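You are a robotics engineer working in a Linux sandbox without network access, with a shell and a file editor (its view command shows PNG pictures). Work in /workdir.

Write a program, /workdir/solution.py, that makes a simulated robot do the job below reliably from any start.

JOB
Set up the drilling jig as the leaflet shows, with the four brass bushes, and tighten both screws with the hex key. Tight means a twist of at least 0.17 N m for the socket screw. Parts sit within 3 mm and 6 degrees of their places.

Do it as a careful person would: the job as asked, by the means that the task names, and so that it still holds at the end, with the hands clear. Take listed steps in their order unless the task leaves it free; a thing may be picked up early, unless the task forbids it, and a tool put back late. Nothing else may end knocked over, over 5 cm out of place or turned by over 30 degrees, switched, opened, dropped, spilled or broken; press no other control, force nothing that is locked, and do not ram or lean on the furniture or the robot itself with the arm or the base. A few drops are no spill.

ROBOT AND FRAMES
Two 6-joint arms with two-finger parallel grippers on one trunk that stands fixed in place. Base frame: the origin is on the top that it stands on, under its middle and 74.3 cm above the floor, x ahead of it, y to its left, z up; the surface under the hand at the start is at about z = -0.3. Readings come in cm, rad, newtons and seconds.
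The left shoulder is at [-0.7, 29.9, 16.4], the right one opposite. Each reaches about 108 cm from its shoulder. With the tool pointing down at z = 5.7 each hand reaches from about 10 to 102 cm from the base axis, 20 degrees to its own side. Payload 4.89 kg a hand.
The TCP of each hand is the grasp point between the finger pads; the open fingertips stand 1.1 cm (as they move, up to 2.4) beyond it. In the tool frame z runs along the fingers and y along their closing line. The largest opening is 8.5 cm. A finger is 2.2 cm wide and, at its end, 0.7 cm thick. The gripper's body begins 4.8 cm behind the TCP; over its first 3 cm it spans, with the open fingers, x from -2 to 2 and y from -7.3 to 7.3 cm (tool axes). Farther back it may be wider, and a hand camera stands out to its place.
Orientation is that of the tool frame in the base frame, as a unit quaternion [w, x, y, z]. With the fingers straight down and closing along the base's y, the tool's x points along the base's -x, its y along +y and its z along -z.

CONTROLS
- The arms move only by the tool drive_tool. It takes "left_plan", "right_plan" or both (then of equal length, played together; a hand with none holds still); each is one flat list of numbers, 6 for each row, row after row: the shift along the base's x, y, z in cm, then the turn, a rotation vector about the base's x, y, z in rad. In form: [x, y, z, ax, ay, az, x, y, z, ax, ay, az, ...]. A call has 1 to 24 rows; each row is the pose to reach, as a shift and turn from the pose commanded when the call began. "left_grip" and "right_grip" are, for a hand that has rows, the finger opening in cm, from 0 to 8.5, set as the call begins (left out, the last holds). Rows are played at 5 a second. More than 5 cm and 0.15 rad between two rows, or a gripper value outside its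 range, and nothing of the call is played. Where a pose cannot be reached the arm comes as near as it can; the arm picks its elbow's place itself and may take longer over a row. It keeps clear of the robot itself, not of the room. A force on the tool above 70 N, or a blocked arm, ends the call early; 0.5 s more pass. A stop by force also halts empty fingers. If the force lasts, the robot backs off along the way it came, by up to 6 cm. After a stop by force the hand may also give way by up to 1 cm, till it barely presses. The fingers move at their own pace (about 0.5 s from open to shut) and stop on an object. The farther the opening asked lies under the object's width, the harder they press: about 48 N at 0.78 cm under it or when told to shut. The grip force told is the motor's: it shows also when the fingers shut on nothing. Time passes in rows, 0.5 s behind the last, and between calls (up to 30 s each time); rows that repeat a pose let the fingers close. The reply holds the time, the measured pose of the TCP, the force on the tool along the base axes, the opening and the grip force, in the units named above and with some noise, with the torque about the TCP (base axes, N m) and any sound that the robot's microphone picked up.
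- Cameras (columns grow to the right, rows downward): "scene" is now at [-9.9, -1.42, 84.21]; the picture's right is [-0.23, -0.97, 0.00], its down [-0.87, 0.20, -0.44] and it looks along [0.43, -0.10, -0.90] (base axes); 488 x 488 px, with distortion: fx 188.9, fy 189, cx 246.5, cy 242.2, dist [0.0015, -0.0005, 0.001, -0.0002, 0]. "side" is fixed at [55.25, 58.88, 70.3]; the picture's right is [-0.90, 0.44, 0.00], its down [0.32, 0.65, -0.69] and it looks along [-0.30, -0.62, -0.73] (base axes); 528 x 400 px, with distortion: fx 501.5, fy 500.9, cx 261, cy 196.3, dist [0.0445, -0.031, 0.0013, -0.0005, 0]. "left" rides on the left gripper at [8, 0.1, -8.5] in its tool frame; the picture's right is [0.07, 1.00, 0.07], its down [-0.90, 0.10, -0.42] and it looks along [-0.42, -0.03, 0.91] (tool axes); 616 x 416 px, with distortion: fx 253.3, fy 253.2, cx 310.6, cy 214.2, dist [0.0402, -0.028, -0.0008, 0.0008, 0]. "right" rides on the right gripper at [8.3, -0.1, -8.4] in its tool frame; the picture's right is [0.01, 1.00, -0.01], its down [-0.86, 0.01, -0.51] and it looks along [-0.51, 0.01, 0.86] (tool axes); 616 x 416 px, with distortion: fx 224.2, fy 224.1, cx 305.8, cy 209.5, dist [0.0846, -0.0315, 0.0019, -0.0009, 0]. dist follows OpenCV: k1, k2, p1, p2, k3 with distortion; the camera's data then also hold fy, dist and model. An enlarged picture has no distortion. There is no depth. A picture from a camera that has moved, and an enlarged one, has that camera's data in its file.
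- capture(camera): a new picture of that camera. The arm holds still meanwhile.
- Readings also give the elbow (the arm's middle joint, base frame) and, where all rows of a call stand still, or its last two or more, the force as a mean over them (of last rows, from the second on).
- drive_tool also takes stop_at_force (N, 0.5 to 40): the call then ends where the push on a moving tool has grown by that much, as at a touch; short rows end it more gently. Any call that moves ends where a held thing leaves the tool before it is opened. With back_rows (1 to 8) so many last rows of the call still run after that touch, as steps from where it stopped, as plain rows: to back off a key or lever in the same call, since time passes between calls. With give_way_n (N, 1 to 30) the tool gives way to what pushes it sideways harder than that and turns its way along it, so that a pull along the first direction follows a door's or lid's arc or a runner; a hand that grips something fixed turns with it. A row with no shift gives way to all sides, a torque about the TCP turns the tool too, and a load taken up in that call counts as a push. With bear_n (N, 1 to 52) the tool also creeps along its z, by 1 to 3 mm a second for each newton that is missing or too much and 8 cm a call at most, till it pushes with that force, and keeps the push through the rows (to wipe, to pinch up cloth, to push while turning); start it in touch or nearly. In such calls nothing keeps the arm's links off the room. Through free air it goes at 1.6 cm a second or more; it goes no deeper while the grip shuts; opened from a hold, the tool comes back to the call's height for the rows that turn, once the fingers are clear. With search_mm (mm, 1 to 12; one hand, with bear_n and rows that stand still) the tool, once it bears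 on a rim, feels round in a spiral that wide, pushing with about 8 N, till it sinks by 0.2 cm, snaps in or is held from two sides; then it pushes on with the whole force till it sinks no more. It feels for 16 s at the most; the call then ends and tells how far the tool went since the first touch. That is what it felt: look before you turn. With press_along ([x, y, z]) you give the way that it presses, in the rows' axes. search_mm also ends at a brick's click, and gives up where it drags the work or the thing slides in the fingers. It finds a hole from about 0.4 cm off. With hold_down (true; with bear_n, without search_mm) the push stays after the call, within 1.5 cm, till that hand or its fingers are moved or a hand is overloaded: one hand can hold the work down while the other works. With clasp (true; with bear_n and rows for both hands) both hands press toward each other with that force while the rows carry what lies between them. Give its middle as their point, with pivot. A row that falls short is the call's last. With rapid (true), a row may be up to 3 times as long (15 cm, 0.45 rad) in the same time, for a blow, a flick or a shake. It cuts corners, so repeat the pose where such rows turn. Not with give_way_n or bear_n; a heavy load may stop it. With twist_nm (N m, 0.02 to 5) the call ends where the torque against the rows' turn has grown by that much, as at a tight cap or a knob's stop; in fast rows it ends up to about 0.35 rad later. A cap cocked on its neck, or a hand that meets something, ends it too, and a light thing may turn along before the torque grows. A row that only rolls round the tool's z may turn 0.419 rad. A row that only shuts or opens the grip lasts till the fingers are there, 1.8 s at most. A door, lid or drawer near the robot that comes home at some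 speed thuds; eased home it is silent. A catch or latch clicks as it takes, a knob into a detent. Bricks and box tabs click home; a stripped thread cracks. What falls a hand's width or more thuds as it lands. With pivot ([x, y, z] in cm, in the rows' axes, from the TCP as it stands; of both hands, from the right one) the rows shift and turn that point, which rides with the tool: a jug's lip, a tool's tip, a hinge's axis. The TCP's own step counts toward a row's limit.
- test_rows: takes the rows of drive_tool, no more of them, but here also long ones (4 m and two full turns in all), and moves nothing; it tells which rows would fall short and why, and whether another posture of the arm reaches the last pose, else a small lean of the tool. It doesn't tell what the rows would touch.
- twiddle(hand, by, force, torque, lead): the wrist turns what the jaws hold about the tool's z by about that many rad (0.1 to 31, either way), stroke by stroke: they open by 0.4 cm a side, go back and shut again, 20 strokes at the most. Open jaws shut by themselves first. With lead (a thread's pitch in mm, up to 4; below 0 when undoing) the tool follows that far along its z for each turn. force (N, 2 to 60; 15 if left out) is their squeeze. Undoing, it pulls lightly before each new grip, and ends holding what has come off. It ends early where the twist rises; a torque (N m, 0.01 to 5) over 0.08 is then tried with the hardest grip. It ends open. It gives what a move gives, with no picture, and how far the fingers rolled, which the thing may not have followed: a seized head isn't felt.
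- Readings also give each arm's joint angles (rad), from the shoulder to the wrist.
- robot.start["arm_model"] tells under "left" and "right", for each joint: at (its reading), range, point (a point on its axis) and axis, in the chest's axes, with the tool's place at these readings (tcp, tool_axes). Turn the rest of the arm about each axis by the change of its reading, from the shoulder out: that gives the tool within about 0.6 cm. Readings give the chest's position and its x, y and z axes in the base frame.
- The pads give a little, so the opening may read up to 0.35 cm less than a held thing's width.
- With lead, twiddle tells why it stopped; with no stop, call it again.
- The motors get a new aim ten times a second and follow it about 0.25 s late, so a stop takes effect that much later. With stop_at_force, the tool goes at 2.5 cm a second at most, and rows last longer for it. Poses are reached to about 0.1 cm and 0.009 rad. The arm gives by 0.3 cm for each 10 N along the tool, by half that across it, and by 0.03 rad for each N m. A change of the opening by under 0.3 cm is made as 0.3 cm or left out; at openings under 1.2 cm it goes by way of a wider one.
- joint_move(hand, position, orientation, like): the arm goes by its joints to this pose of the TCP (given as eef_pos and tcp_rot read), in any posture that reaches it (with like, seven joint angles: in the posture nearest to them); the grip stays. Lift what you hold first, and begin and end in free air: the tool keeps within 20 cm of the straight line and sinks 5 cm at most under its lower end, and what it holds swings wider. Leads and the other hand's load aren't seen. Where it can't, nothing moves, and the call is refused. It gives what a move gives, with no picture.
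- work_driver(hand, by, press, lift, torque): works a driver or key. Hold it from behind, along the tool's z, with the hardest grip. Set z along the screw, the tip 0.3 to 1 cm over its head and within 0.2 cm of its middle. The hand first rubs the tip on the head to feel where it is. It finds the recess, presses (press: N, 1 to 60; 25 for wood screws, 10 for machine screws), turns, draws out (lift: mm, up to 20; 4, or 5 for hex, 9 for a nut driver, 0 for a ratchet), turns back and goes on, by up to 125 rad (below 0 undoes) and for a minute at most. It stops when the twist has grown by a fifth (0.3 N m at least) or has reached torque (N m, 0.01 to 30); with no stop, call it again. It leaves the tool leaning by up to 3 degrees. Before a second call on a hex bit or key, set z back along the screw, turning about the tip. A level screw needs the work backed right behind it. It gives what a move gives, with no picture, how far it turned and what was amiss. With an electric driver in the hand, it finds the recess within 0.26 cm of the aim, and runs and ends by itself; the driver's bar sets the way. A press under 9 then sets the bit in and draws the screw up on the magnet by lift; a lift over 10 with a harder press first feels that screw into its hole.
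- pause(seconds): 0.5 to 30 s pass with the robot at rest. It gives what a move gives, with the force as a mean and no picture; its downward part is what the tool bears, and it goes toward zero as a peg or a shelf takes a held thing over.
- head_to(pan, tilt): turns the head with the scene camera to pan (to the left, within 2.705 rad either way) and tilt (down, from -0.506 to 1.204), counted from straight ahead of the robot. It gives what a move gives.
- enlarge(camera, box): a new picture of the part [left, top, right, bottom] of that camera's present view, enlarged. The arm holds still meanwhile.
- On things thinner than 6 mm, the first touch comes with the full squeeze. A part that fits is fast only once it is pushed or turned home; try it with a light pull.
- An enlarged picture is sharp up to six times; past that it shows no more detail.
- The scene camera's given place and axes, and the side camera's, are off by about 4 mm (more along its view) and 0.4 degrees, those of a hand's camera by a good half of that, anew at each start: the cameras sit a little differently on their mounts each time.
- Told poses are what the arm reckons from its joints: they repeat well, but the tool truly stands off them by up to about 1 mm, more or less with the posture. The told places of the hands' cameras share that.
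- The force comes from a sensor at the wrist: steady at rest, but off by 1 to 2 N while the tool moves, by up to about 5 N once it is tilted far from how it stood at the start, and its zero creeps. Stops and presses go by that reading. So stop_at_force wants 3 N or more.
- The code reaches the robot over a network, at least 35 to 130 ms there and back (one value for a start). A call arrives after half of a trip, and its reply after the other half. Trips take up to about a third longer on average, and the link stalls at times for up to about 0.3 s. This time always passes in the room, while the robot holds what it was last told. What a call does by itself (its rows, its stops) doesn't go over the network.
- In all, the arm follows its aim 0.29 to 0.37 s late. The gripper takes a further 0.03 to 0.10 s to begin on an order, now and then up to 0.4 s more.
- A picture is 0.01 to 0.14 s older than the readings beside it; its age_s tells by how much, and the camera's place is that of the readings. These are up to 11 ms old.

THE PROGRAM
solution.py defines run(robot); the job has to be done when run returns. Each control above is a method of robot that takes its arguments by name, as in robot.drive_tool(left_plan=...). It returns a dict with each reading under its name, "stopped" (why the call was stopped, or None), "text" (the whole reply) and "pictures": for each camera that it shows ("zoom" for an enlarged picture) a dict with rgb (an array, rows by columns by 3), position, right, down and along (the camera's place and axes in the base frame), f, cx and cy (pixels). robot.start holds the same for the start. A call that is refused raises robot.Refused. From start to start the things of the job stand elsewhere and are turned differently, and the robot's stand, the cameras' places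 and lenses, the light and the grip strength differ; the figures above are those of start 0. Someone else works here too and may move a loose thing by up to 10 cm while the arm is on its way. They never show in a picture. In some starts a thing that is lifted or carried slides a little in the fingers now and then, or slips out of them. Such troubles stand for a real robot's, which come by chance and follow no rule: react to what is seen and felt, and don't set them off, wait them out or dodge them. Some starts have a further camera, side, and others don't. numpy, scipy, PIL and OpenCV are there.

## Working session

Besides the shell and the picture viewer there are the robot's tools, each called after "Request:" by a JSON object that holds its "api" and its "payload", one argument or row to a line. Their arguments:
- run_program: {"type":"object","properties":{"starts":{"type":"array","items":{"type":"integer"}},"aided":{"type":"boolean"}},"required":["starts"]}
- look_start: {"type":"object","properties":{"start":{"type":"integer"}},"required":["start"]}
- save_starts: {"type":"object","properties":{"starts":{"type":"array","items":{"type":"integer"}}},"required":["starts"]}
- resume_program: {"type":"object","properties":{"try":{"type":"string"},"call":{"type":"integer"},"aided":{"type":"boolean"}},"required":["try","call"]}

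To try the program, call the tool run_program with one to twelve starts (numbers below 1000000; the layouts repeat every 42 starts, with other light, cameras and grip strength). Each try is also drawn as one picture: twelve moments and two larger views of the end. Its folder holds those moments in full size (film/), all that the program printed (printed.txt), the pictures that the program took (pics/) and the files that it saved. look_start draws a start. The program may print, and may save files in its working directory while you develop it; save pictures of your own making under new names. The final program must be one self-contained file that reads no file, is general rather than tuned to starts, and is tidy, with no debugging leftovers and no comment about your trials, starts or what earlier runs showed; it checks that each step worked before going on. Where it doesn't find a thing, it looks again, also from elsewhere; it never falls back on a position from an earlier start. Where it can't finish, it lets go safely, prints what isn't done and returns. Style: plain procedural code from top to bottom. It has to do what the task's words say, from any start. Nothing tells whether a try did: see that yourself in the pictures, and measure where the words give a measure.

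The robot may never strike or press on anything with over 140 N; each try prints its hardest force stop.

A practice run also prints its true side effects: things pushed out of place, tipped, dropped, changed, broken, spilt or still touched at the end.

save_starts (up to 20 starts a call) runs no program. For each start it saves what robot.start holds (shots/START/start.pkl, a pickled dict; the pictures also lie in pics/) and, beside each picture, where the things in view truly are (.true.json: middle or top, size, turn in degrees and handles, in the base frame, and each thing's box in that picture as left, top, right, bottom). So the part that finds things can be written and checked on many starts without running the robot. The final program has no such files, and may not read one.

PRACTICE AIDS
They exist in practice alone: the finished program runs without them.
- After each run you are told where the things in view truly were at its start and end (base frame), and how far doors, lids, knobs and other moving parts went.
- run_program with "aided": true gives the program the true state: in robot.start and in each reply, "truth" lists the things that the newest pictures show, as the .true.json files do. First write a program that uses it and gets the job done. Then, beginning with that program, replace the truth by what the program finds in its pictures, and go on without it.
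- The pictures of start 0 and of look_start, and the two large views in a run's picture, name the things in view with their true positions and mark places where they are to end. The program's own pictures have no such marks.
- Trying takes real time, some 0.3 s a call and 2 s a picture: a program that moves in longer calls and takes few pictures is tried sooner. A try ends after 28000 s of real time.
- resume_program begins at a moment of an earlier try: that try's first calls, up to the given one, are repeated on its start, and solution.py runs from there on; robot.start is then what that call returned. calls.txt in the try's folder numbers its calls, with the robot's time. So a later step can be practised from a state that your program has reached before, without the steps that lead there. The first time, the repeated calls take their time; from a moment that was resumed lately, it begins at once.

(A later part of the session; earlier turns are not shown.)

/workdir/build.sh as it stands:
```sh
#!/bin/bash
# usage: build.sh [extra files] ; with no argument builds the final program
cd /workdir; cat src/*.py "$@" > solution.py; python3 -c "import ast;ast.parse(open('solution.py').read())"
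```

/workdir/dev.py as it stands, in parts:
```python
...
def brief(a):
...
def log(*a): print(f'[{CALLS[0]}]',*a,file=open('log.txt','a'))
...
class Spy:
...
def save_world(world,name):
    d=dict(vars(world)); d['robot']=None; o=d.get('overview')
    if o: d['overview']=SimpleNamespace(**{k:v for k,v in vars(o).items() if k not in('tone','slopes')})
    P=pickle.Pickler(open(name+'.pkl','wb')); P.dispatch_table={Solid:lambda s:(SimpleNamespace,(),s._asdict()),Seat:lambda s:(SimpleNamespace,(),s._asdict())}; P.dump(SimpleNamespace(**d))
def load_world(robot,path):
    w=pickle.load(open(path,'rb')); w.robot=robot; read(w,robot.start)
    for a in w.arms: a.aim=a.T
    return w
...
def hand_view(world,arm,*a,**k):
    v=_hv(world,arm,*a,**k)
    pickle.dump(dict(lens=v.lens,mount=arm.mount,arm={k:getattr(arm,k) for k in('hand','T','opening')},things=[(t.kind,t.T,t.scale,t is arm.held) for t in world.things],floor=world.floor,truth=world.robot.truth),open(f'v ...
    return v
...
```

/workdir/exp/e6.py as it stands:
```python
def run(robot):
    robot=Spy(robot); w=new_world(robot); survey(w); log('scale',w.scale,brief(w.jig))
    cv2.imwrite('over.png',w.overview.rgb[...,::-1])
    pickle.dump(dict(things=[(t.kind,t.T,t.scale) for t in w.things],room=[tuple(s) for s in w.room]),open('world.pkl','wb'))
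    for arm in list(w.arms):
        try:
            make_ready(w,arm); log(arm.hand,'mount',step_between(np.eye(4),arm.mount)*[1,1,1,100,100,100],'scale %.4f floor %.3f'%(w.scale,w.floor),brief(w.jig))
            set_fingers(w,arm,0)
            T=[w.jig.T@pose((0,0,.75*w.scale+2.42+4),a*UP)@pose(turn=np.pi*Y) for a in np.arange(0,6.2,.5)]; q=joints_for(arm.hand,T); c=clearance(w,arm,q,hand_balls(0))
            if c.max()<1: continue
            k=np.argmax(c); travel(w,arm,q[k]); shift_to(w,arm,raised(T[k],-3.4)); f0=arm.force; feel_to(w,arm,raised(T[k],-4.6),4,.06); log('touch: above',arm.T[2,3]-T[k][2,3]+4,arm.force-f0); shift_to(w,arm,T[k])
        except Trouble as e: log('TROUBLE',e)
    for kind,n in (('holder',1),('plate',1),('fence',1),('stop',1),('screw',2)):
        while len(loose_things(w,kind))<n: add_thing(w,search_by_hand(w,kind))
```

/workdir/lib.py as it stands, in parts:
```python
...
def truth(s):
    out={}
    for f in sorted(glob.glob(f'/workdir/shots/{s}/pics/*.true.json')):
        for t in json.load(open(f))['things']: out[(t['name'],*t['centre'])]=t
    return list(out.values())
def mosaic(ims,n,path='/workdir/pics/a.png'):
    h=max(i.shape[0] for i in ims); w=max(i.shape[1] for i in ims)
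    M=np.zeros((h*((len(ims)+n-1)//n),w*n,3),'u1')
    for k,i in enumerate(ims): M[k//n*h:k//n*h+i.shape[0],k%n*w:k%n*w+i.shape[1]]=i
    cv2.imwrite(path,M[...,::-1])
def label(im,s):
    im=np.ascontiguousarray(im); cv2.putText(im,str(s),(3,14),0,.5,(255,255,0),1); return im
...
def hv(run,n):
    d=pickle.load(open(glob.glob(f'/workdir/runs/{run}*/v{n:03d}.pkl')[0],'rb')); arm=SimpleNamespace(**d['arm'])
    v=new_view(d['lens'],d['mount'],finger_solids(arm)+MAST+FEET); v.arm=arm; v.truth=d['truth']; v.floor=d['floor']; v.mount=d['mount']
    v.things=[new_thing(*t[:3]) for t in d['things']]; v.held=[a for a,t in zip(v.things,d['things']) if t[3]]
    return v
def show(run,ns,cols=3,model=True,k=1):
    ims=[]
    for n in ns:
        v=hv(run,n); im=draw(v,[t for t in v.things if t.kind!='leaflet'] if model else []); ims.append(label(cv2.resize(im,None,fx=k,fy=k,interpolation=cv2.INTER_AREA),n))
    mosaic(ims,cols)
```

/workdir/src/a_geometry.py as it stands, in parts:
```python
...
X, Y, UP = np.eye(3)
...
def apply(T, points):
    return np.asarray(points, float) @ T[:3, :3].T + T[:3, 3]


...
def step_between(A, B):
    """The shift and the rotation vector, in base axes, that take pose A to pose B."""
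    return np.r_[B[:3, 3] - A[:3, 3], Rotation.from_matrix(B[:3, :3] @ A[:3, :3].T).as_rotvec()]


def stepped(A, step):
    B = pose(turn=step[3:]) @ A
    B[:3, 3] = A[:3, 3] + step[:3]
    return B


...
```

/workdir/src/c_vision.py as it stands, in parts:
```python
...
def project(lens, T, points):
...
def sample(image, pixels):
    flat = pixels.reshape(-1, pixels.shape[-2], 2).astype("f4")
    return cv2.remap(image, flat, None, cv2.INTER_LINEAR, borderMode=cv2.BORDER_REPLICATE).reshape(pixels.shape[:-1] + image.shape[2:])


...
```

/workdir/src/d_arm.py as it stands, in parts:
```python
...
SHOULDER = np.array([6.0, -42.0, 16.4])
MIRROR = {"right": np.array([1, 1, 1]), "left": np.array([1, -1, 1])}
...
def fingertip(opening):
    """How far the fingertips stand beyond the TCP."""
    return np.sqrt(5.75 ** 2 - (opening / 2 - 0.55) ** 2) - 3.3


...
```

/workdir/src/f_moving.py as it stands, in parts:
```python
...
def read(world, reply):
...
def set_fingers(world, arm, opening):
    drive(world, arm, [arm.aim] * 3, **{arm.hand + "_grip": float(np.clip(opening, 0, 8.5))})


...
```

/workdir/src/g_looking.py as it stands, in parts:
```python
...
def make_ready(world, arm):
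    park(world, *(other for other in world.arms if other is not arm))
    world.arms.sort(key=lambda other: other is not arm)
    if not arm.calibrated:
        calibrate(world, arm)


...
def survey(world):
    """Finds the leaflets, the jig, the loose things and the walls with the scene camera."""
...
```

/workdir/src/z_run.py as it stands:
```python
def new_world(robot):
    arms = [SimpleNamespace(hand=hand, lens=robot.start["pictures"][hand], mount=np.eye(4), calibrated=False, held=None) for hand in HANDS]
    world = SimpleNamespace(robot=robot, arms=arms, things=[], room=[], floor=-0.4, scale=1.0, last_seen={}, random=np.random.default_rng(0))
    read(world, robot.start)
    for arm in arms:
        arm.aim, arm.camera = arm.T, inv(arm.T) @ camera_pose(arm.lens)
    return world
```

View /workdir/pics/a.png

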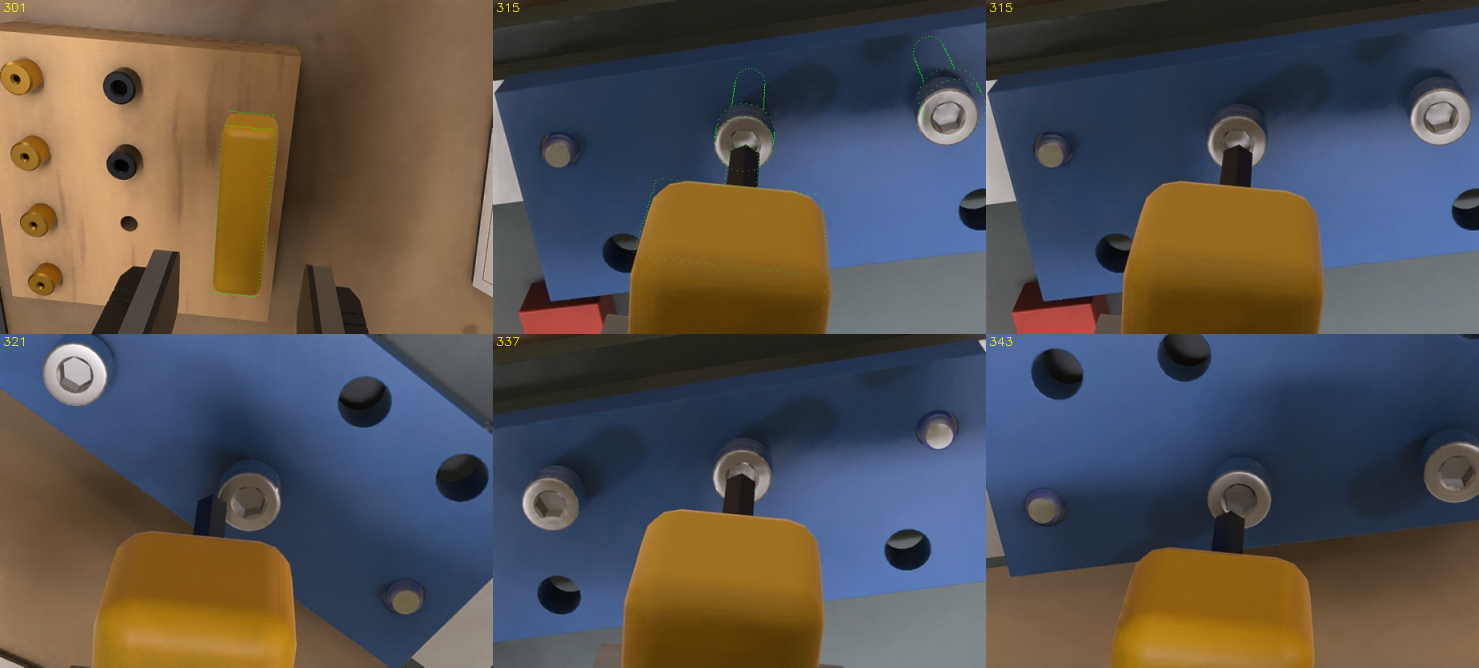

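```bash
cd /workdir && python3 -c "
from lib import *
show('020_start0',[320,324,326,334],2,False,1)"; cat exp/e8.py; tail -42 runs/016_start0/log.txt | cut -c1-200
```

```text
def run(robot):
    robot=Spy(robot); w=load_world(robot,'/workdir/runs/015_start0/w130.pkl'); arm=w.arms[0]
    cmd=arm.T.copy()
    def go(d,n=2,hold=1,**k):
        nonlocal cmd
        d=np.r_[d,0,0,0][:6]; rows=[d*(i+1)/n for i in range(n)]+[d]*hold
        r=read(w,robot.drive_tool(right_plan=np.concatenate(rows).tolist(),**k)); cmd=stepped(cmd,d)
        log(d,n,hold,k,r['t'],step_between(cmd,arm.T)*[1,1,1,57,57,57])
    for d in ([0,0,3],[0,0,-2],[0,0,0],[0,0,0],[.1,0,0],[.1,0,0],[-.1,0,0],[-.1,0,0],[0,.1,0],[0,.1,0],[0,-.1,0],[0,-.1,0],[0,0,-1],[0,0,1],[1,0,0],[-1,0,0],[0,1,0],[0,-1,0]): go(d)
    go([0,0,-1],2,8); go([0,0,1],2,8)
    for i in range(3): go([0,0,-1],5,0,stop_at_force=6)
    go([0,0,3]);
    for i in range(3): go([0,0,-1],15,0,stop_at_force=6)
    go([0,0,0,.005,0,0]);go([0,0,0,.005,0,0]);go([0,0,0,0,0,.005]);go([0,0,0,0,0,.005]);go([0,0,0,0,0,-.005]);go([0,0,0,0,0,-.005])
[1] [0 0 3 0 0 0] 2 1 {} 207.4 [-0.04 -0.03  0.05  0.    0.    0.  ]
[2] [ 0  0 -2  0  0  0] 2 1 {} 208.8 [-0.03 -0.01  0.1   0.    0.    0.  ]
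[3] [0 0 0 0 0 0] 2 1 {} 210.2 [-0.03 -0.01  0.1   0.    0.    0.  ]
[4] [0 0 0 0 0 0] 2 1 {} 211.6 [-0.03 -0.01  0.1   0.    0.    0.  ]
[5] [0.1 0.  0.  0.  0.  0. ] 2 1 {} 212.9 [-0.04 -0.04  0.1   0.    0.    0.  ]
[6] [0.1 0.  0.  0.  0.  0. ] 2 1 {} 214.3 [-0.    0.04  0.06  0.    0.    0.  ]
[7] [-0.1  0.   0.   0.   0.   0. ] 2 1 {} 215.7 [-0.05 -0.05  0.07  0.    0.    0.  ]
[8] [-0.1  0.   0.   0.   0.   0. ] 2 1 {} 217.1 [-0.04 -0.01  0.07  0.    0.    0.  ]
[9] [0.  0.1 0.  0.  0.  0. ] 2 1 {} 218.4 [-0.01  0.01  0.06  0.    0.    0.  ]
[10] [0.  0.1 0.  0.  0.  0. ] 2 1 {} 219.8 [ 0.01 -0.02  0.06  0.    0.    0.  ]
[11] [ 0.  -0.1  0.   0.   0.   0. ] 2 1 {} 221.2 [-0.02 -0.03  0.04  0.    0.    0.  ]
[12] [ 0.  -0.1  0.   0.   0.   0. ] 2 1 {} 222.5 [-0.01 -0.02  0.06  0.    0.    0.  ]
[13] [ 0  0 -1  0  0  0] 2 1 {} 223.9 [-0.02  0.    0.02  0.    0.    0.  ]
[14] [0 0 1 0 0 0] 2 1 {} 225.3 [-0.02  0.    0.01  0.    0.    0.  ]
[15] [1 0 0 0 0 0] 2 1 {} 226.7 [ 0.   -0.01  0.06  0.    0.    0.  ]
[16] [-1  0  0  0  0  0] 2 1 {} 228.0 [-0.03 -0.01  0.03  0.    0.    0.  ]
[17] [0 1 0 0 0 0] 2 1 {} 229.4 [-0.06  0.04  0.05  0.    0.    0.  ]
[18] [ 0 -1  0  0  0  0] 2 1 {} 230.8 [0.01 0.01 0.02 0.   0.   0.  ]
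[19] [ 0  0 -1  0  0  0] 2 8 {} 233.6 [0.   0.03 0.03 0.   0.   0.  ]
[20] [0 0 1 0 0 0] 2 8 {} 236.4 [0.   0.03 0.03 0.   0.   0.  ]
[21] [ 0  0 -1  0  0  0] 5 0 {'stop_at_force': 6} 238.1 [0.   0.03 0.05 0.   0.   0.  ]
[22] [ 0  0 -1  0  0  0] 5 0 {'stop_at_force': 6} 239.9 [0.01 0.01 0.01 0.   0.   0.  ]
[23] [ 0  0 -1  0  0  0] 5 0 {'stop_at_force': 6} 241.7 [-0.02 -0.03  0.01  0.    0.    0.  ]
[24] [0 0 3 0 0 0] 2 1 {} 243.0 [-0.02 -0.03  0.04  0.    0.    0.  ]
[25] [ 0  0 -1  0  0  0] 15 0 {'stop_at_force': 6} 246.8 [ 0.   -0.01  0.03  0.    0.    0.  ]
[26] [ 0  0 -1  0  0  0] 15 0 {'stop_at_force': 6} 250.6 [0.   0.01 0.03 0.   0.   0.  ]
[27] [ 0  0 -1  0  0  0] 15 0 {'stop_at_force': 6} 254.4 [0.   0.01 0.05 0.   0.   0.  ]
[28] [0.   0.   0.   0.01 0.   0.  ] 2 1 {} 255.8 [ 0.    0.01  0.06 -0.28  0.    0.  ]
[29] [0.   0.   0.   0.01 0.   0.  ] 2 1 {} 257.1 [ 0.    0.    0.06 -0.09 -0.18 -0.  ]
[30] [0.   0.   0.   0.   0.   0.01] 2 1 {} 258.5 [ 0.    0.    0.06 -0.09 -0.18 -0.29]
[31] [0.   0.   0.   0.   0.   0.01] 2 1 {} 259.9 [ 0.    0.    0.06 -0.09 -0.18 -0.01]
[32] [ 0.    0.    0.    0.    0.   -0.01] 2 1 {} 261.2 [ 0.    0.    0.06 -0.09 -0.18  0.28]
[33] [ 0.    0.    0.    0.    0.   -0.01] 2 1 {} 262.6 [ 0.    0.    0.05 -0.09 -0.18  0.08]
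```

View /workdir/pics/a.png

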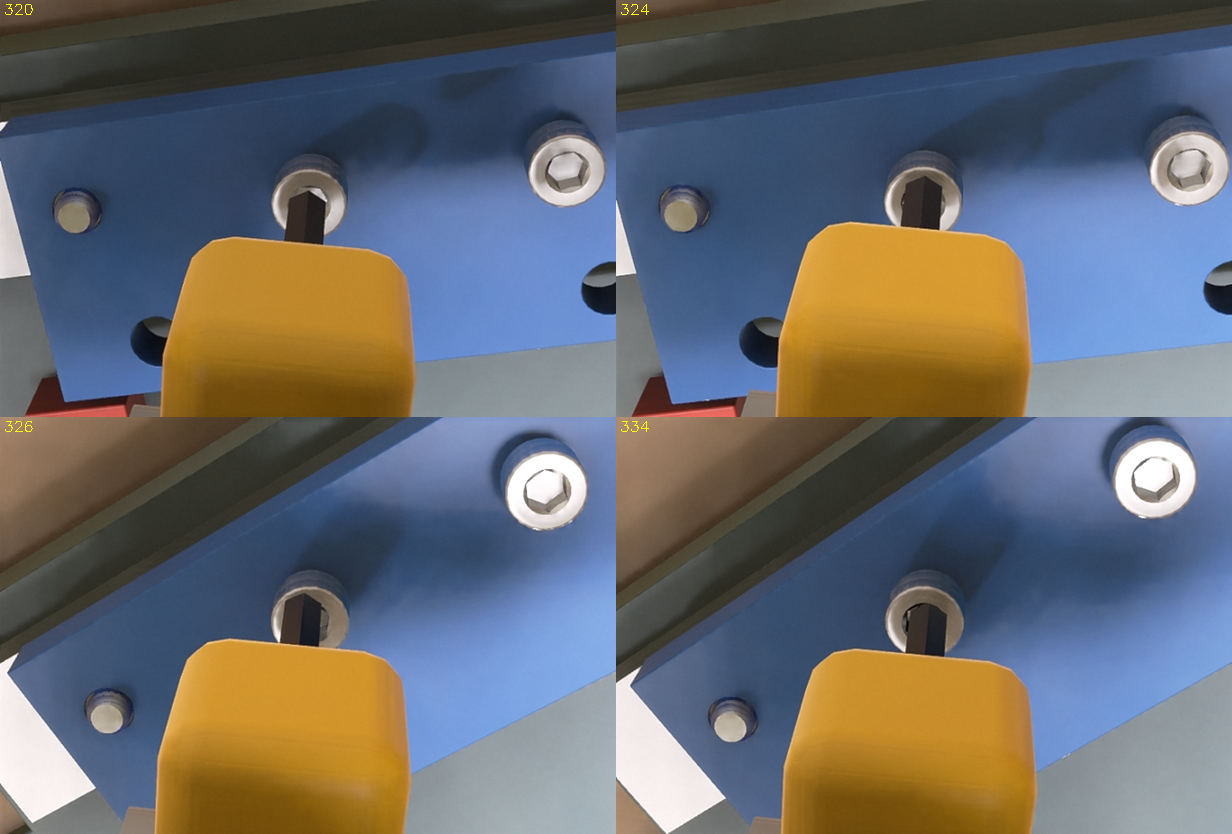

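```bash
cd /workdir && cat > exp/e12.py <<'EOF'
def run(robot):
    robot=Spy(robot); w=new_world(robot); survey(w); log('scale',w.scale,brief(w.jig))
    w.arms.sort(key=lambda arm: abs(norm(w.jig.T[:3,3]-SHOULDER*MIRROR[arm.hand])-50))
    for arm in list(w.arms):
        try: make_ready(w,arm)
        except Trouble as e: log('fail',e); continue
        log(arm.hand,'scale %.4f floor %.3f'%(w.scale,w.floor),brief(w.jig))
        for o in (2,6):
            set_fingers(w,arm,o); hand_view(w,arm,apply(arm.T,UP),o/2+1)
        log('fingers',arm.hand)
    save_world(w,'w')
EOF
./build.sh dev.py exp/e12.py
```

```text
(no output)
```

Request:
{"api": "run_program", "payload": {
  "starts": [0,1,3,22],
  "aided": true
}}

```text
start 0: the program ran to its end; ended at 118 s after 81 calls; force stops 0; side effects: none; picture: runs/021_start0/film.png
truly, at the start (base frame, cm): jig fence middle [24.1, 11.6, 0.4], turned -176.0 degrees; side stop middle [18.5, -8.2, 0.5], turned -136.0 degrees; bush plate middle [44.1, 23.1, 0.3], turned -39.0 degrees; brass bush middle [21.9, -27.9, 3.8], turned -165.0 degrees; brass bush middle [21.8, -31.8, 3.8], turned -159.0 degrees; brass bush middle [21.8, -35.8, 3.8], turned -128.0 degrees; brass bush middle [21.7, -39.8, 3.8], turned 151.0 degrees; socket screw middle [24.4, -51.4, 0.2], turned -113.0 degrees; socket screw middle [10.4, -21.5, 0.2], turned -173.0 degrees; leaflet middle [54.2, -19.0, 12.4], turned -81.0 degrees; hex key middle [33.2, -31.0, 5.7], turned -91.0 degrees; black bush middle [26.8, -31.9, 3.8], turned -91.0 degrees; bush holder middle [27.2, -33.9, 1.7], turned -91.0 degrees; black bush middle [26.8, -27.9, 3.8], turned -91.0 degrees
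truly, at the end (base frame, cm): jig fence middle [24.1, 11.6, 0.4], turned -176.0 degrees; side stop middle [18.5, -8.2, 0.5], turned -136.0 degrees; bush plate middle [44.1, 23.1, 0.3], turned -39.0 degrees; brass bush middle [21.9, -27.9, 3.8], turned -165.0 degrees; brass bush middle [21.8, -31.8, 3.8], turned -159.0 degrees; brass bush middle [21.8, -35.8, 3.8], turned -128.0 degrees; brass bush middle [21.7, -39.8, 3.8], turned 151.0 degrees; socket screw middle [24.4, -51.4, 0.2], turned -113.0 degrees; socket screw middle [10.4, -21.5, 0.2], turned -173.0 degrees; black bush middle [26.8, -27.9, 3.8], turned -91.0 degrees; hex key middle [33.2, -31.0, 5.7], turned -91.0 degrees; black bush middle [26.8, -31.9, 3.8], turned -91.0 degrees; leaflet middle [54.2, -19.0, 12.4], turned -81.0 degrees; bush holder middle [27.2, -33.9, 1.7], turned -91.0 degrees

start 1: the program ran to its end; ended at 125 s after 85 calls; force stops 0; side effects: none; picture: runs/021_start1/film.png
truly, at the start (base frame, cm): jig fence middle [13.5, 24.7, 0.1], turned 143.0 degrees; side stop middle [28.2, 21.1, 0.2], turned 18.0 degrees; bush plate middle [48.9, 36.3, 0.0], turned -1.0 degrees; brass bush middle [12.4, -15.5, 3.4], turned -160.0 degrees; brass bush middle [14.8, -18.5, 3.4], turned 14.0 degrees; brass bush middle [17.2, -21.5, 3.4], turned -75.0 degrees; brass bush middle [19.6, -24.5, 3.4], turned -145.0 degrees; socket screw middle [22.7, 12.0, -0.1], turned 26.0 degrees; socket screw middle [20.9, -36.0, -0.1], turned -108.0 degrees; leaflet middle [55.3, -0.5, 12.4], turned -107.0 degrees; hex key middle [22.8, -10.8, 5.2], turned -51.0 degrees
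truly, at the end (base frame, cm): jig fence middle [13.5, 24.7, 0.1], turned 143.0 degrees; side stop middle [28.2, 21.1, 0.2], turned 18.0 degrees; bush plate middle [48.9, 36.3, 0.0], turned -1.0 degrees; brass bush middle [12.4, -15.5, 3.4], turned -160.0 degrees; brass bush middle [14.8, -18.5, 3.4], turned 14.0 degrees; brass bush middle [17.2, -21.5, 3.4], turned -75.0 degrees; brass bush middle [19.6, -24.5, 3.4], turned -145.0 degrees; socket screw middle [22.7, 12.0, -0.1], turned 26.0 degrees; socket screw middle [20.9, -36.0, -0.1], turned -108.0 degrees; hex key middle [22.8, -10.8, 5.2], turned -51.0 degrees; black bush middle [16.1, -12.5, 3.4], turned -51.0 degrees; black bush middle [18.5, -15.5, 3.4], turned -51.0 degrees; leaflet middle [55.3, -0.5, 12.4], turned -107.0 degrees; bush holder middle [20.1, -16.7, 1.4], turned -51.0 degrees

start 3: the program ran to its end; ended at 109 s after 79 calls; force stops 0; side effects: none; picture: runs/021_start3/film.png
truly, at the start (base frame, cm): jig fence middle [41.3, 51.0, 0.4], turned 19.0 degrees; side stop middle [41.1, 43.4, 0.5], turned 137.0 degrees; bush plate middle [13.4, 25.0, 0.3], turned 108.0 degrees; brass bush middle [29.8, -14.6, 4.0], turned -19.0 degrees; brass bush middle [29.1, -18.9, 4.0], turned 76.0 degrees; brass bush middle [28.5, -23.2, 4.0], turned 25.0 degrees; brass bush middle [27.9, -27.4, 4.0], turned -132.0 degrees; socket screw middle [47.0, 4.2, 0.2], turned -152.0 degrees; socket screw middle [16.4, -17.7, 0.2], turned -28.0 degrees; hex key middle [41.6, -19.6, 6.2], turned -98.0 degrees; black bush middle [35.1, -15.4, 4.0], turned -98.0 degrees; black bush middle [34.5, -19.7, 4.0], turned -98.0 degrees; leaflet middle [60.9, 6.9, 12.6], turned -85.0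 degrees; bush holder middle [34.7, -21.9, 1.8], turned -98.0 degrees
truly, at the end (base frame, cm): jig fence middle [41.3, 51.0, 0.4], turned 19.0 degrees; side stop middle [41.1, 43.4, 0.5], turned 137.0 degrees; bush plate middle [13.4, 25.0, 0.3], turned 108.0 degrees; brass bush middle [29.8, -14.6, 4.0], turned -19.0 degrees; brass bush middle [29.1, -18.9, 4.0], turned 76.0 degrees; brass bush middle [28.5, -23.2, 4.0], turned 25.0 degrees; brass bush middle [27.9, -27.4, 4.0], turned -132.0 degrees; socket screw middle [47.0, 4.2, 0.2], turned -152.0 degrees; socket screw middle [16.4, -17.7, 0.2], turned -28.0 degrees; black bush middle [35.1, -15.4, 4.0], turned -98.0 degrees; leaflet middle [60.9, 6.9, 12.6], turned -85.0 degrees; black bush middle [34.5, -19.7, 4.0], turned -98.0 degrees; hex key middle [41.6, -19.6, 6.2], turned -98.0 degrees; bush holder middle [34.7, -21.9, 1.8], turned -98.0 degrees

start 22: the program ran to its end; ended at 127 s after 90 calls; force stops 0; side effects: none; picture: runs/021_start22/film.png
truly, at the start (base frame, cm): jig fence middle [32.9, -27.7, -0.3], turned -117.0 degrees; side stop middle [12.2, -69.8, -0.2], turned -80.0 degrees; bush plate middle [15.4, -21.3, -0.4], turned -106.0 degrees; brass bush middle [20.8, -79.1, 3.0], turned 78.0 degrees; brass bush middle [21.5, -83.0, 3.0], turned 46.0 degrees; brass bush middle [22.1, -86.8, 3.0], turned 54.0 degrees; brass bush middle [22.8, -90.7, 3.0], turned -107.0 degrees; socket screw middle [7.7, -98.5, -0.5], turned -163.0 degrees; socket screw middle [0.7, -80.6, -0.5], turned -175.0 degrees; hex key middle [32.5, -80.1, 4.9], turned -81.0 degrees; cabinet leg middle [33.6, 3.2, 4.4], turned -93.0 degrees; black bush middle [26.3,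 -82.2, 3.0], turned -81.0 degrees; leaflet middle [59.5, 9.2, 12.4], turned -93.0 degrees; bush holder middle [27.2, -84.0, 1.0], turned -81.0 degrees; black bush middle [25.7, -78.3, 3.0], turned -81.0 degrees; cabinet leg middle [34.0, 11.8, 4.4], turned -93.0 degrees
truly, at the end (base frame, cm): jig fence middle [32.9, -27.7, -0.3], turned -117.0 degrees; side stop middle [12.2, -69.8, -0.2], turned -80.0 degrees; bush plate middle [15.4, -21.3, -0.4], turned -106.0 degrees; brass bush middle [20.8, -79.1, 3.0], turned 78.0 degrees; brass bush middle [21.5, -83.0, 3.0], turned 46.0 degrees; brass bush middle [22.1, -86.8, 3.0], turned 54.0 degrees; brass bush middle [22.8, -90.7, 3.0], turned -107.0 degrees; socket screw middle [7.7, -98.5, -0.5], turned -163.0 degrees; socket screw middle [0.7, -80.6, -0.5], turned -175.0 degrees; cabinet leg middle [25.0, 3.6, 4.4], turned -93.0 degrees; cabinet leg middle [33.6, 3.2, 4.4], turned -93.0 degrees; leg holder middle [29.5, 7.7, 0.9], turned -93.0 degrees; cabinet leg middle [25.4, 12.2, 4.4], turned -93.0 degrees; cabinet leg middle [34.0, 11.8, 4.4], turned -93.0 degrees
```

```bash
cd /workdir && for s in 0 1 3 22; do echo == $s; grep -B3 -A1 "calibrate" runs/021_start$s/log.txt | cut -c1-200 | grep -v "^--"; python3 -c "
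from lib import *
print([(t['size'][0]/20,t['foot_top_z'][0]) for t in truth($s) if t['name']=='jig fence'])"; done
```

```text
== 0
[35]    cal <jig [29.37 -9.84  0.69] yaw -93.7 tilt 0.0 m0.82 s0.90> 0.9907 [ 0.02 -0.02 -0.12 -0.04 -0.15  0.16]
[38]    cal <jig [29.36 -9.84  0.71] yaw -93.7 tilt 0.0 m0.82 s0.91> 0.9908 [ 0.04 -0.01 -0.12 -0.04 -0.18  0.16]
[41]    cal <jig [29.37 -9.83  0.72] yaw -93.6 tilt 0.0 m0.82 s0.90> 0.9920 [ 0.03  0.01 -0.17 -0.01 -0.16  0.14]
[41] calibrate  right -> None
[41] right scale 0.9920 floor -0.177 <jig [29.37 -9.83  0.72] yaw -93.6 tilt 0.0 m0.92 s1.00>
[71]    cal <jig [29.37 -9.76  0.62] yaw -93.0 tilt 0.0 m0.83 s0.94> 0.9920 [-0.09  0.2  -0.52  0.27  0.04 -0.24]
[74]    cal <jig [29.36 -9.76  0.62] yaw -93.0 tilt 0.0 m0.85 s0.94> 0.9920 [-0.09  0.19 -0.52  0.25  0.04 -0.29]
[77]    cal <jig [29.37 -9.76  0.6 ] yaw -92.9 tilt 0.0 m0.85 s0.93> 0.9920 [-0.09  0.16 -0.49  0.21  0.04 -0.32]
[77] calibrate  left -> None
[77] left scale 0.9920 floor -0.177 <jig [29.37 -9.76  0.6 ] yaw -92.9 tilt 0.0 m0.92 s1.00>
[(0.99, -0.3)]
== 1
[39]    cal <jig [31.11  3.51  0.34] yaw -95.3 tilt 0.0 m0.81 s0.95> 0.9639 [-0.07  0.05 -0.14 -0.09  0.21 -0.17]
[42]    cal <jig [31.1   3.51  0.33] yaw -95.4 tilt 0.0 m0.83 s0.94> 0.9612 [-0.07  0.03 -0.07 -0.12  0.2  -0.08]
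[45]    cal <jig [31.1   3.5   0.34] yaw -95.5 tilt 0.0 m0.83 s0.94> 0.9620 [-0.05  0.06 -0.09 -0.07  0.16 -0.02]
[45] calibrate  left -> None
[45] left scale 0.9620 floor -0.528 <jig [31.1   3.5   0.34] yaw -95.5 tilt 0.0 m0.91 s1.00>
[75]    cal <jig [31.1   3.5   0.41] yaw -95.0 tilt 0.0 m0.79 s0.95> 0.9620 [ 0.01 -0.2  -0.21 -0.02  0.03 -0.51]
[78]    cal <jig [31.1  3.5  0.4] yaw -95.0 tilt 0.0 m0.78 s0.96> 0.9620 [ 0.01 -0.21 -0.21 -0.03  0.03 -0.52]
[81]    cal <jig [31.1  3.5  0.4] yaw -94.9 tilt 0.0 m0.79 s0.95> 0.9620 [ 0.   -0.21 -0.21 -0.04  0.05 -0.53]
[81] calibrate  right -> None
[81] right scale 0.9620 floor -0.528 <jig [31.1  3.5  0.4] yaw -94.9 tilt 0.0 m0.91 s1.00>
[(0.96, -0.5)]
== 3
[35]    cal <jig [32.5   8.66  0.63] yaw -86.4 tilt 0.0 m0.84 s0.95> 1.0818 [ 0.19 -0.02 -0.08  0.04  0.22 -0.11]
[38]    cal <jig [32.49  8.61  0.66] yaw -86.4 tilt 0.0 m0.83 s0.93> 1.0828 [ 0.15  0.05 -0.12  0.17  0.22 -0.07]
[41]    cal <jig [32.49  8.62  0.65] yaw -86.4 tilt 0.0 m0.83 s0.93> 1.0821 [ 0.16  0.03 -0.1   0.15  0.21 -0.09]
[41] calibrate  left -> None
[41] left scale 1.0821 floor -0.320 <jig [32.49  8.62  0.65] yaw -86.4 tilt 0.0 m0.87 s1.00>
[69]    cal <jig [32.48  8.71  0.64] yaw -86.8 tilt 0.0 m0.82 s0.91> 1.0821 [ 0.1  -0.1   0.16 -0.2  -0.23  0.21]
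[72]    cal <jig [32.49  8.71  0.63] yaw -86.8 tilt 0.0 m0.81 s0.91> 1.0821 [ 0.11 -0.1   0.15 -0.19 -0.24  0.21]
[75]    cal <jig [32.49  8.7   0.62] yaw -86.6 tilt 0.0 m0.78 s0.91> 1.0821 [ 0.11 -0.09  0.14 -0.18 -0.22  0.03]
[75] calibrate  right -> None
[75] right scale 1.0821 floor -0.320 <jig [32.49  8.7   0.62] yaw -86.6 tilt 0.0 m0.87 s1.00>
[(1.08, -0.3)]
== 22
[46]    cal <jig [ 25.91 -58.16  -0.15] yaw -93.1 tilt 0.0 m0.81 s0.92> 0.9816 [-0.03 -0.06  0.37  0.12  0.15  0.33]
[49]    cal <jig [ 25.92 -58.14  -0.16] yaw -93.1 tilt 0.0 m0.75 s0.92> 0.9811 [-0.05 -0.08  0.41  0.08  0.2   0.27]
[52]    cal <jig [ 25.92 -58.15  -0.17] yaw -93.1 tilt 0.0 m0.75 s0.92> 0.9816 [-0.06 -0.07  0.39  0.1   0.2   0.29]
[52] calibrate  right -> None
[52] right scale 0.9816 floor -1.049 <jig [ 25.92 -58.15  -0.17] yaw -93.1 tilt 0.0 m0.84 s0.90>
[80]    cal <plate [ 15.42 -21.25  -0.4 ] yaw -106.7 tilt 0.0 m0.99 s1.00> 0.9816 [-0.01  0.28 -0.06 -0.13  0.08  0.2 ]
[83]    cal <plate [ 15.42 -21.24  -0.41] yaw -106.6 tilt 0.0 m0.99 s1.00> 0.9816 [-0.02  0.27 -0.05 -0.14  0.11  0.19]
[86]    cal <plate [ 15.42 -21.24  -0.41] yaw -106.6 tilt 0.0 m0.99 s1.00> 0.9816 [-0.01  0.28 -0.06 -0.12  0.1   0.16]
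[86] calibrate  left -> None
[86] left scale 0.9816 floor -1.049 <jig [ 25.92 -58.15  -0.17] yaw -93.1 tilt 0.0 m0.84 s0.90>
[(0.985, -1.0)]
```

```bash
cd /workdir && cat > t.py <<'EOF'
from lib import *
import re
ims=[]
for s in (0,1,3,22):
    for l in open(f'runs/021_start{s}/log.txt'):
        if 'fingers' in l:
            n=int(l[1:l.index(']')])-2; v=hv(f'021_start{s}',n); a=v.arm
            # rectify on the plane x=+1.1 of the tool
            ys,zs=np.meshgrid(np.arange(-2.3,2.3,.0125),np.arange(3.2,-2,-.0125))
            im=sample(v.rgb,project(v.lens,v.T,apply(a.T,np.dstack([1.1+0*ys,ys,zs]))))
            im=np.ascontiguousarray((255*(im/255.)**.7).astype('u1'))
            for y in(-a.opening/2,a.opening/2): im[::4,int(round((y+2.3)/.0125))]=(0,255,0)
            for z in(fingertip(a.opening),fingertip(a.opening)-3.75): im[int(round((3.2-z)/.0125)),::4]=(0,255,0)
            ims.append(label(im,f'{s} {a.hand}'))
mosaic(ims,4)
EOF
python3 t.py
```

```text
(no output)
```

View /workdir/pics/a.png

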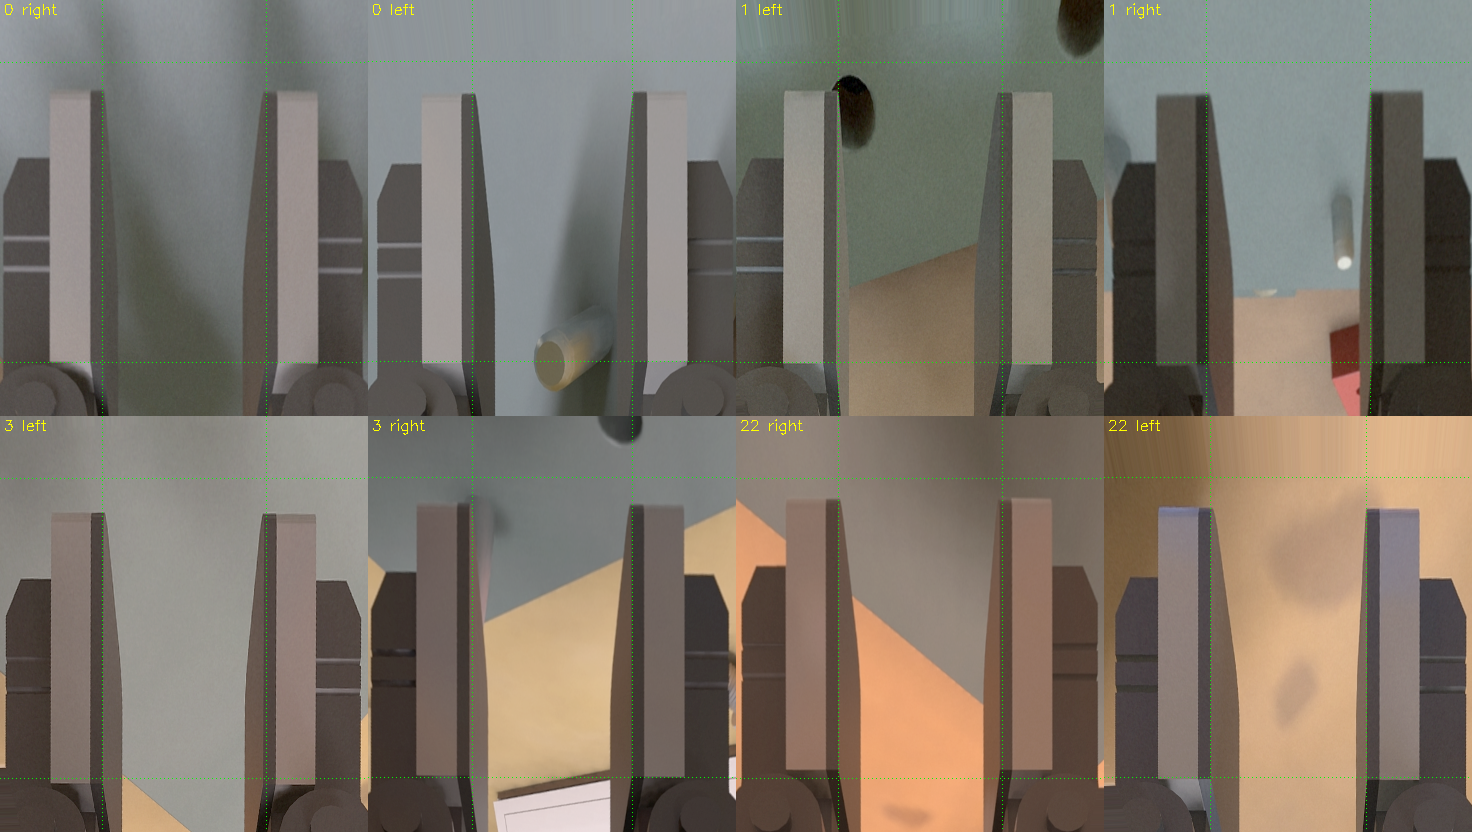

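```bash
cd /workdir && cat exp/e6.py | tail -8; grep -h "stop_at_force" runs/014_start{0,22}/log.txt | sed 's/stopped in.*\] *} *\[/ [/; s/{"left.*"}//; s/{"right.*"}//' | cut -c1-50,160-400; cat > t.py <<'EOF'
from lib import *
import re
ims=[]
for s in (0,1):
    for l in open(f'runs/021_start{s}/log.txt'):
        if 'fingers' in l:
            n=int(l[1:l.index(']')]); v=hv(f'021_start{s}',n); a=v.arm
            ys,zs=np.meshgrid(np.arange(-4.5,4.5,.025),np.arange(3.2,-2.5,-.025))
            im=sample(v.rgb,project(v.lens,v.T,apply(a.T,np.dstack([1.1+0*ys,ys,zs]))))
            im=np.ascontiguousarray((255*(im/255.)**.7).astype('u1'))
            for y in(-a.opening/2,a.opening/2): im[::4,int(round((y+4.5)/.025))]=(0,255,0)
            for z in(fingertip(a.opening),fingertip(a.opening)-3.75): im[int(round((3.2-z)/.025)),::4]=(0,255,0)
            ims.append(label(im,f'{s} {a.hand}'))
mosaic(ims,4)
EOF
python3 t.py
```

```text
            make_ready(w,arm); log(arm.hand,'mount',step_between(np.eye(4),arm.mount)*[1,1,1,100,100,100],'scale %.4f floor %.3f'%(w.scale,w.floor),brief(w.jig))
            set_fingers(w,arm,0)
            T=[w.jig.T@pose((0,0,.75*w.scale+2.42+4),a*UP)@pose(turn=np.pi*Y) for a in np.arange(0,6.2,.5)]; q=joints_for(arm.hand,T); c=clearance(w,arm,q,hand_balls(0))
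            if c.max()<1: continue
            k=np.argmax(c); travel(w,arm,q[k]); shift_to(w,arm,raised(T[k],-3.4)); f0=arm.force; feel_to(w,arm,raised(T[k],-4.6),4,.06); log('touch: above',arm.T[2,3]-T[k][2,3]+4,arm.force-f0); shift_to(w,arm,T[k])
        except Trouble as e: log('TROUBLE',e)
    for kind,n in (('holder',1),('plate',1),('fence',1),('stop',1),('screw',2)):
        while len(loose_things(w,kind))<n: add_thing(w,search_by_hand(w,kind))grep: runs/014_start0/log.txt: No such file or directory
grep: runs/014_start22/log.txt: No such file or directory
```

View /workdir/pics/a.png

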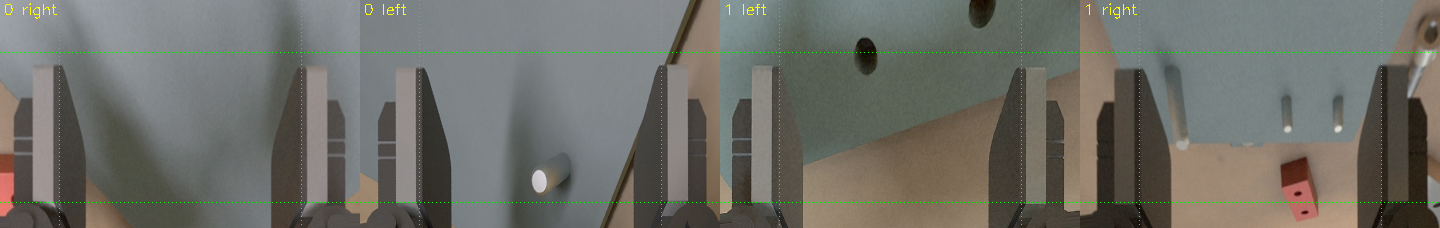

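```bash
cd /workdir && cat > exp/e8.py <<'EOF'
def run(robot):
    robot=Spy(robot); w=load_world(robot,'/workdir/runs/019_start0/w319.pkl'); arm=w.arms[0]
    cmd=arm.T.copy()
    def go(d,n=2,hold=1,**k):
        nonlocal cmd
        d=np.r_[d,0,0,0][:6]; rows=[d*(i+1)/n for i in range(n)]+[d]*hold
        r=read(w,robot.drive_tool(left_plan=np.concatenate(rows).tolist(),**k)); cmd=stepped(cmd,d)
        return '(%d %d %d|%d %d %d)'%tuple(np.round(step_between(cmd,arm.T)*[100,100,100,1000,1000,1000]))
    log(go([0,0,3,0,0,1.5],12))
    for s in (.001,.01,.02,.04,.08): log(s,*[go([s*(1 if i<5 else -1),0,0],1,1) for i in range(10)])
    log('z',*[go([0,0,.3*(-1)**i],1,1) for i in range(8)])
    log('z15',*[go([0,0,1*(-1)**i],15,0) for i in range(8)])
    log('z2',*[go([0,0,2*(-1)**i],1,1) for i in range(8)])
    log('roll',*[go([0,0,0,0,0,.4],1,1) for i in range(8)])
    log('roll',*[go([0,0,0,0,0,-.4],4,1) for i in range(8)])
EOF
./build.sh dev.py exp/e8.py
```

```text
(no output)
```

Request:
{"api": "resume_program", "payload": {
  "try": "019_start0",
  "call": 319
}}

```text
start 0: the program ran to its end; ended at 587 s after 91 calls; force stops 0; side effects: jig key is still touched; picture: runs/022_start0/film.png
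truly, at the start (base frame, cm): jig fence middle [24.1, 11.6, 0.4], turned -176.0 degrees; side stop middle [18.5, -8.2, 0.5], turned -136.0 degrees; bush plate middle [44.1, 23.1, 0.3], turned -39.0 degrees; brass bush middle [21.9, -27.9, 3.8], turned -165.0 degrees; brass bush middle [21.8, -31.8, 3.8], turned -159.0 degrees; brass bush middle [21.8, -35.8, 3.8], turned -128.0 degrees; brass bush middle [21.7, -39.8, 3.8], turned 151.0 degrees; socket screw middle [24.4, -51.4, 0.2], turned -113.0 degrees; socket screw middle [10.4, -21.5, 0.2], turned -173.0 degrees; leaflet middle [54.2, -19.0, 12.4], turned -81.0 degrees; hex key middle [33.2, -31.0, 5.7], turned -91.0 degrees; black bush middle [26.8, -31.9, 3.8], turned -91.0 degrees; bush holder middle [27.2, -33.9, 1.7], turned -91.0 degrees; black bush middle [26.8, -27.9, 3.8], turned -91.0 degrees
truly, at the end (base frame, cm): jig fence middle [33.5, -10.0, 2.2], turned -93.0 degrees; side stop middle [26.6, -1.7, 2.3], turned 87.0 degrees; bush plate middle [32.4, -10.0, 3.5], turned -93.0 degrees; brass bush middle [21.9, -27.9, 3.8], turned -165.0 degrees; brass bush middle [21.8, -31.8, 3.8], turned -159.0 degrees; brass bush middle [21.8, -35.8, 3.8], turned -128.0 degrees; brass bush middle [21.7, -39.8, 3.8], turned 151.0 degrees; socket screw middle [33.7, -7.8, 3.2], turned -73.0 degrees; socket screw middle [33.4, -12.2, 3.2], turned -56.0 degrees; hex key middle [33.9, -8.0, 14.6], turned -111.0 degrees; leaflet middle [54.2, -19.0, 12.4], turned -81.0 degrees; black bush middle [26.8, -27.9, 3.8], turned -91.0 degrees; black bush middle [26.8, -31.9, 3.8], turned -91.0 degrees; bush holder middle [27.2, -33.9, 1.7], turned -91.0 degrees
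```

```bash
cd /workdir && cat runs/022_start0/log.txt
```

```text
[1] (-1 0 8|-4 -3 -5)
[11] 0.001 (-1 0 8|-4 -3 -5) (0 0 8|-4 -3 -5) (0 0 8|-4 -3 -5) (0 0 8|-4 -3 -5) (0 0 8|-4 -3 -5) (-1 0 8|-4 -3 -5) (-1 0 8|-4 -3 -5) (-1 0 8|-4 -3 -5) (0 0 8|-4 -3 -5) (0 0 8|-4 -3 -5)
[21] 0.01 (-1 0 8|-4 -3 -5) (-3 0 8|-4 -3 -5) (-4 0 8|-4 -3 -5) (-5 0 8|-4 -3 -5) (-5 0 8|-4 -3 -5) (-4 0 8|-4 -3 -5) (-3 0 8|-4 -3 -5) (-3 0 8|-4 -3 -5) (-2 0 8|-4 -3 -5) (-1 0 8|-4 -3 -5)
[31] 0.02 (-2 0 8|-4 -3 -5) (-4 0 8|-4 -3 -5) (-6 0 8|-4 -3 -5) (-9 0 8|-4 -3 -5) (0 -3 6|-4 -3 -5) (2 -3 6|-4 -3 -5) (-7 -1 7|-4 -3 -5) (-5 -1 6|-4 -3 -5) (-3 -1 6|-4 -3 -5) (-1 -1 6|-4 -3 -5)
[41] 0.04 (-5 -1 6|-4 -3 -5) (-9 -1 6|-4 -3 -5) (-3 -4 7|-4 -3 -5) (-7 -4 7|-4 -3 -5) (-3 3 1|-4 -3 -5) (1 2 1|-4 -3 -5) (-5 4 3|-4 -3 -5) (-1 4 3|-4 -3 -5) (3 4 3|-4 -3 -5) (-4 -4 3|-4 -3 -5)
[51] 0.08 (-3 1 6|-4 -3 -5) (-4 3 5|-4 -3 -5) (-1 -3 1|-4 -3 -5) (-9 -3 2|-4 -3 -5) (-5 7 2|-4 -3 -5) (3 7 1|-4 -3 -5) (-2 -2 11|-4 -3 -5) (-5 1 9|-4 -3 -5) (-3 0 8|-4 -3 -5) (-6 5 6|-4 -3 -5)
[59] z (-6 4 7|-4 -3 -5) (-7 6 1|-4 -3 -5) (-4 5 3|-4 -3 -5) (-3 5 7|-4 -3 -5) (-5 4 7|-4 -3 -5) (-4 5 3|-4 -3 -5) (-6 5 4|-4 -3 -5) (-6 5 1|-4 -3 -5)
[67] z15 (-6 3 2|-4 -3 -5) (-2 2 6|-4 -3 -5) (-3 4 5|-4 -3 -5) (-6 3 6|-4 -3 -5) (-4 4 6|-4 -3 -5) (-7 2 8|-4 -3 -5) (-7 2 2|-4 -3 -5) (-4 0 7|-4 -3 -5)
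[75] z2 (-4 5 7|-3 -2 -5) (-4 3 4|-4 -3 -5) (-3 3 5|-3 -2 -5) (-2 0 7|-4 -3 -5) (-5 2 6|-4 -3 -5) (-1 0 0|-4 -3 -5) (-3 2 2|-3 -2 -5) (-2 0 6|-4 -3 -5)
[83] roll (-2 -1 5|-2 -4 2) (-1 -1 3|-1 -6 -2) (-1 -1 1|1 -4 -2) (-1 -1 6|3 -5 1) (-1 -1 3|7 -2 -1) (-1 -1 2|7 0 -3) (-1 -1 7|6 2 -1) (0 0 4|6 5 3)
[91] roll (-1 -1 6|7 0 5) (-1 -2 1|5 0 -3) (-2 -2 7|6 -4 -1) (-2 -2 4|1 -4 -1) (-3 -2 11|1 -4 -2) (-3 -3 7|-1 -3 0) (-1 5 5|-5 -1 -1) (-2 5 7|-5 1 -2)
```

```bash
cd /workdir && python3 -c "
from lib import *
for s in (0,42,84,1,43,85,3,4,5,6,7):
    d={t['name']:t for t in truth(s)}
    print(s,[d[k]['size'] if k in d else None for k in('jig fence','socket screw','hex key','brass bush','bush holder')],d['jig fence']['centre'],d['jig fence']['yaw'])
"
```

```text
0 [[19.8, 3.2, 1.4], [1.3, 1.3, 4.2], [7.1, 2.0, 11.1], [1.6, 1.6, 2.3], [15.9, 15.9, 4.0]] [24.1, 11.6, 0.4] -176.0
42 [[19.8, 3.2, 1.4], [1.3, 1.3, 4.2], [7.1, 2.0, 11.1], [1.6, 1.6, 2.3], [15.9, 15.9, 4.0]] [24.1, 11.6, 0.4] -176.0
84 [[19.8, 3.2, 1.4], [1.3, 1.3, 4.2], [7.1, 2.0, 11.1], [1.6, 1.6, 2.3], [15.9, 15.9, 4.0]] [24.1, 11.6, 0.4] -176.0
1 [[19.2, 3.1, 1.3], [1.3, 1.3, 4.0], [6.9, 1.9, 10.8], [1.5, 1.5, 2.2], None] [13.5, 24.7, 0.1] 143.0
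43 [[19.2, 3.1, 1.3], [1.3, 1.3, 4.0], [6.9, 1.9, 10.8], [1.5, 1.5, 2.2], [15.4, 15.4, 3.8]] [13.5, 24.7, 0.1] 143.0
85 [[19.2, 3.1, 1.3], [1.3, 1.3, 4.0], None, [1.5, 1.5, 2.2], None] [13.5, 24.7, 0.1] 143.0
3 [[21.6, 3.5, 1.5], [1.4, 1.4, 4.5], [7.8, 2.2, 12.1], [1.7, 1.7, 2.5], [17.3, 17.3, 4.3]] [41.3, 51.0, 0.4] 19.0
4 [[18.9, 3.0, 1.3], [1.2, 1.2, 4.0], [6.8, 1.9, 10.6], [1.5, 1.5, 2.2], [15.1, 15.1, 3.8]] [22.1, 45.3, 0.6] -97.0
5 [[18.5, 3.0, 1.3], [1.2, 1.2, 3.9], [6.7, 1.8, 10.4], [1.5, 1.5, 2.1], [14.8, 14.8, 3.7]] [43.4, 38.4, 0.1] -179.0
6 [[19.5, 3.1, 1.4], [1.3, 1.3, 4.1], [7.0, 1.9, 10.9], [1.6, 1.6, 2.2], None] [32.8, 36.8, 0.6] 173.0
7 [[21.4, 3.4, 1.5], [1.4, 1.4, 4.5], [7.7, 2.1, 12.0], [1.7, 1.7, 2.5], [17.1, 17.1, 4.3]] [29.0, 36.3, 0.4] -117.0
```

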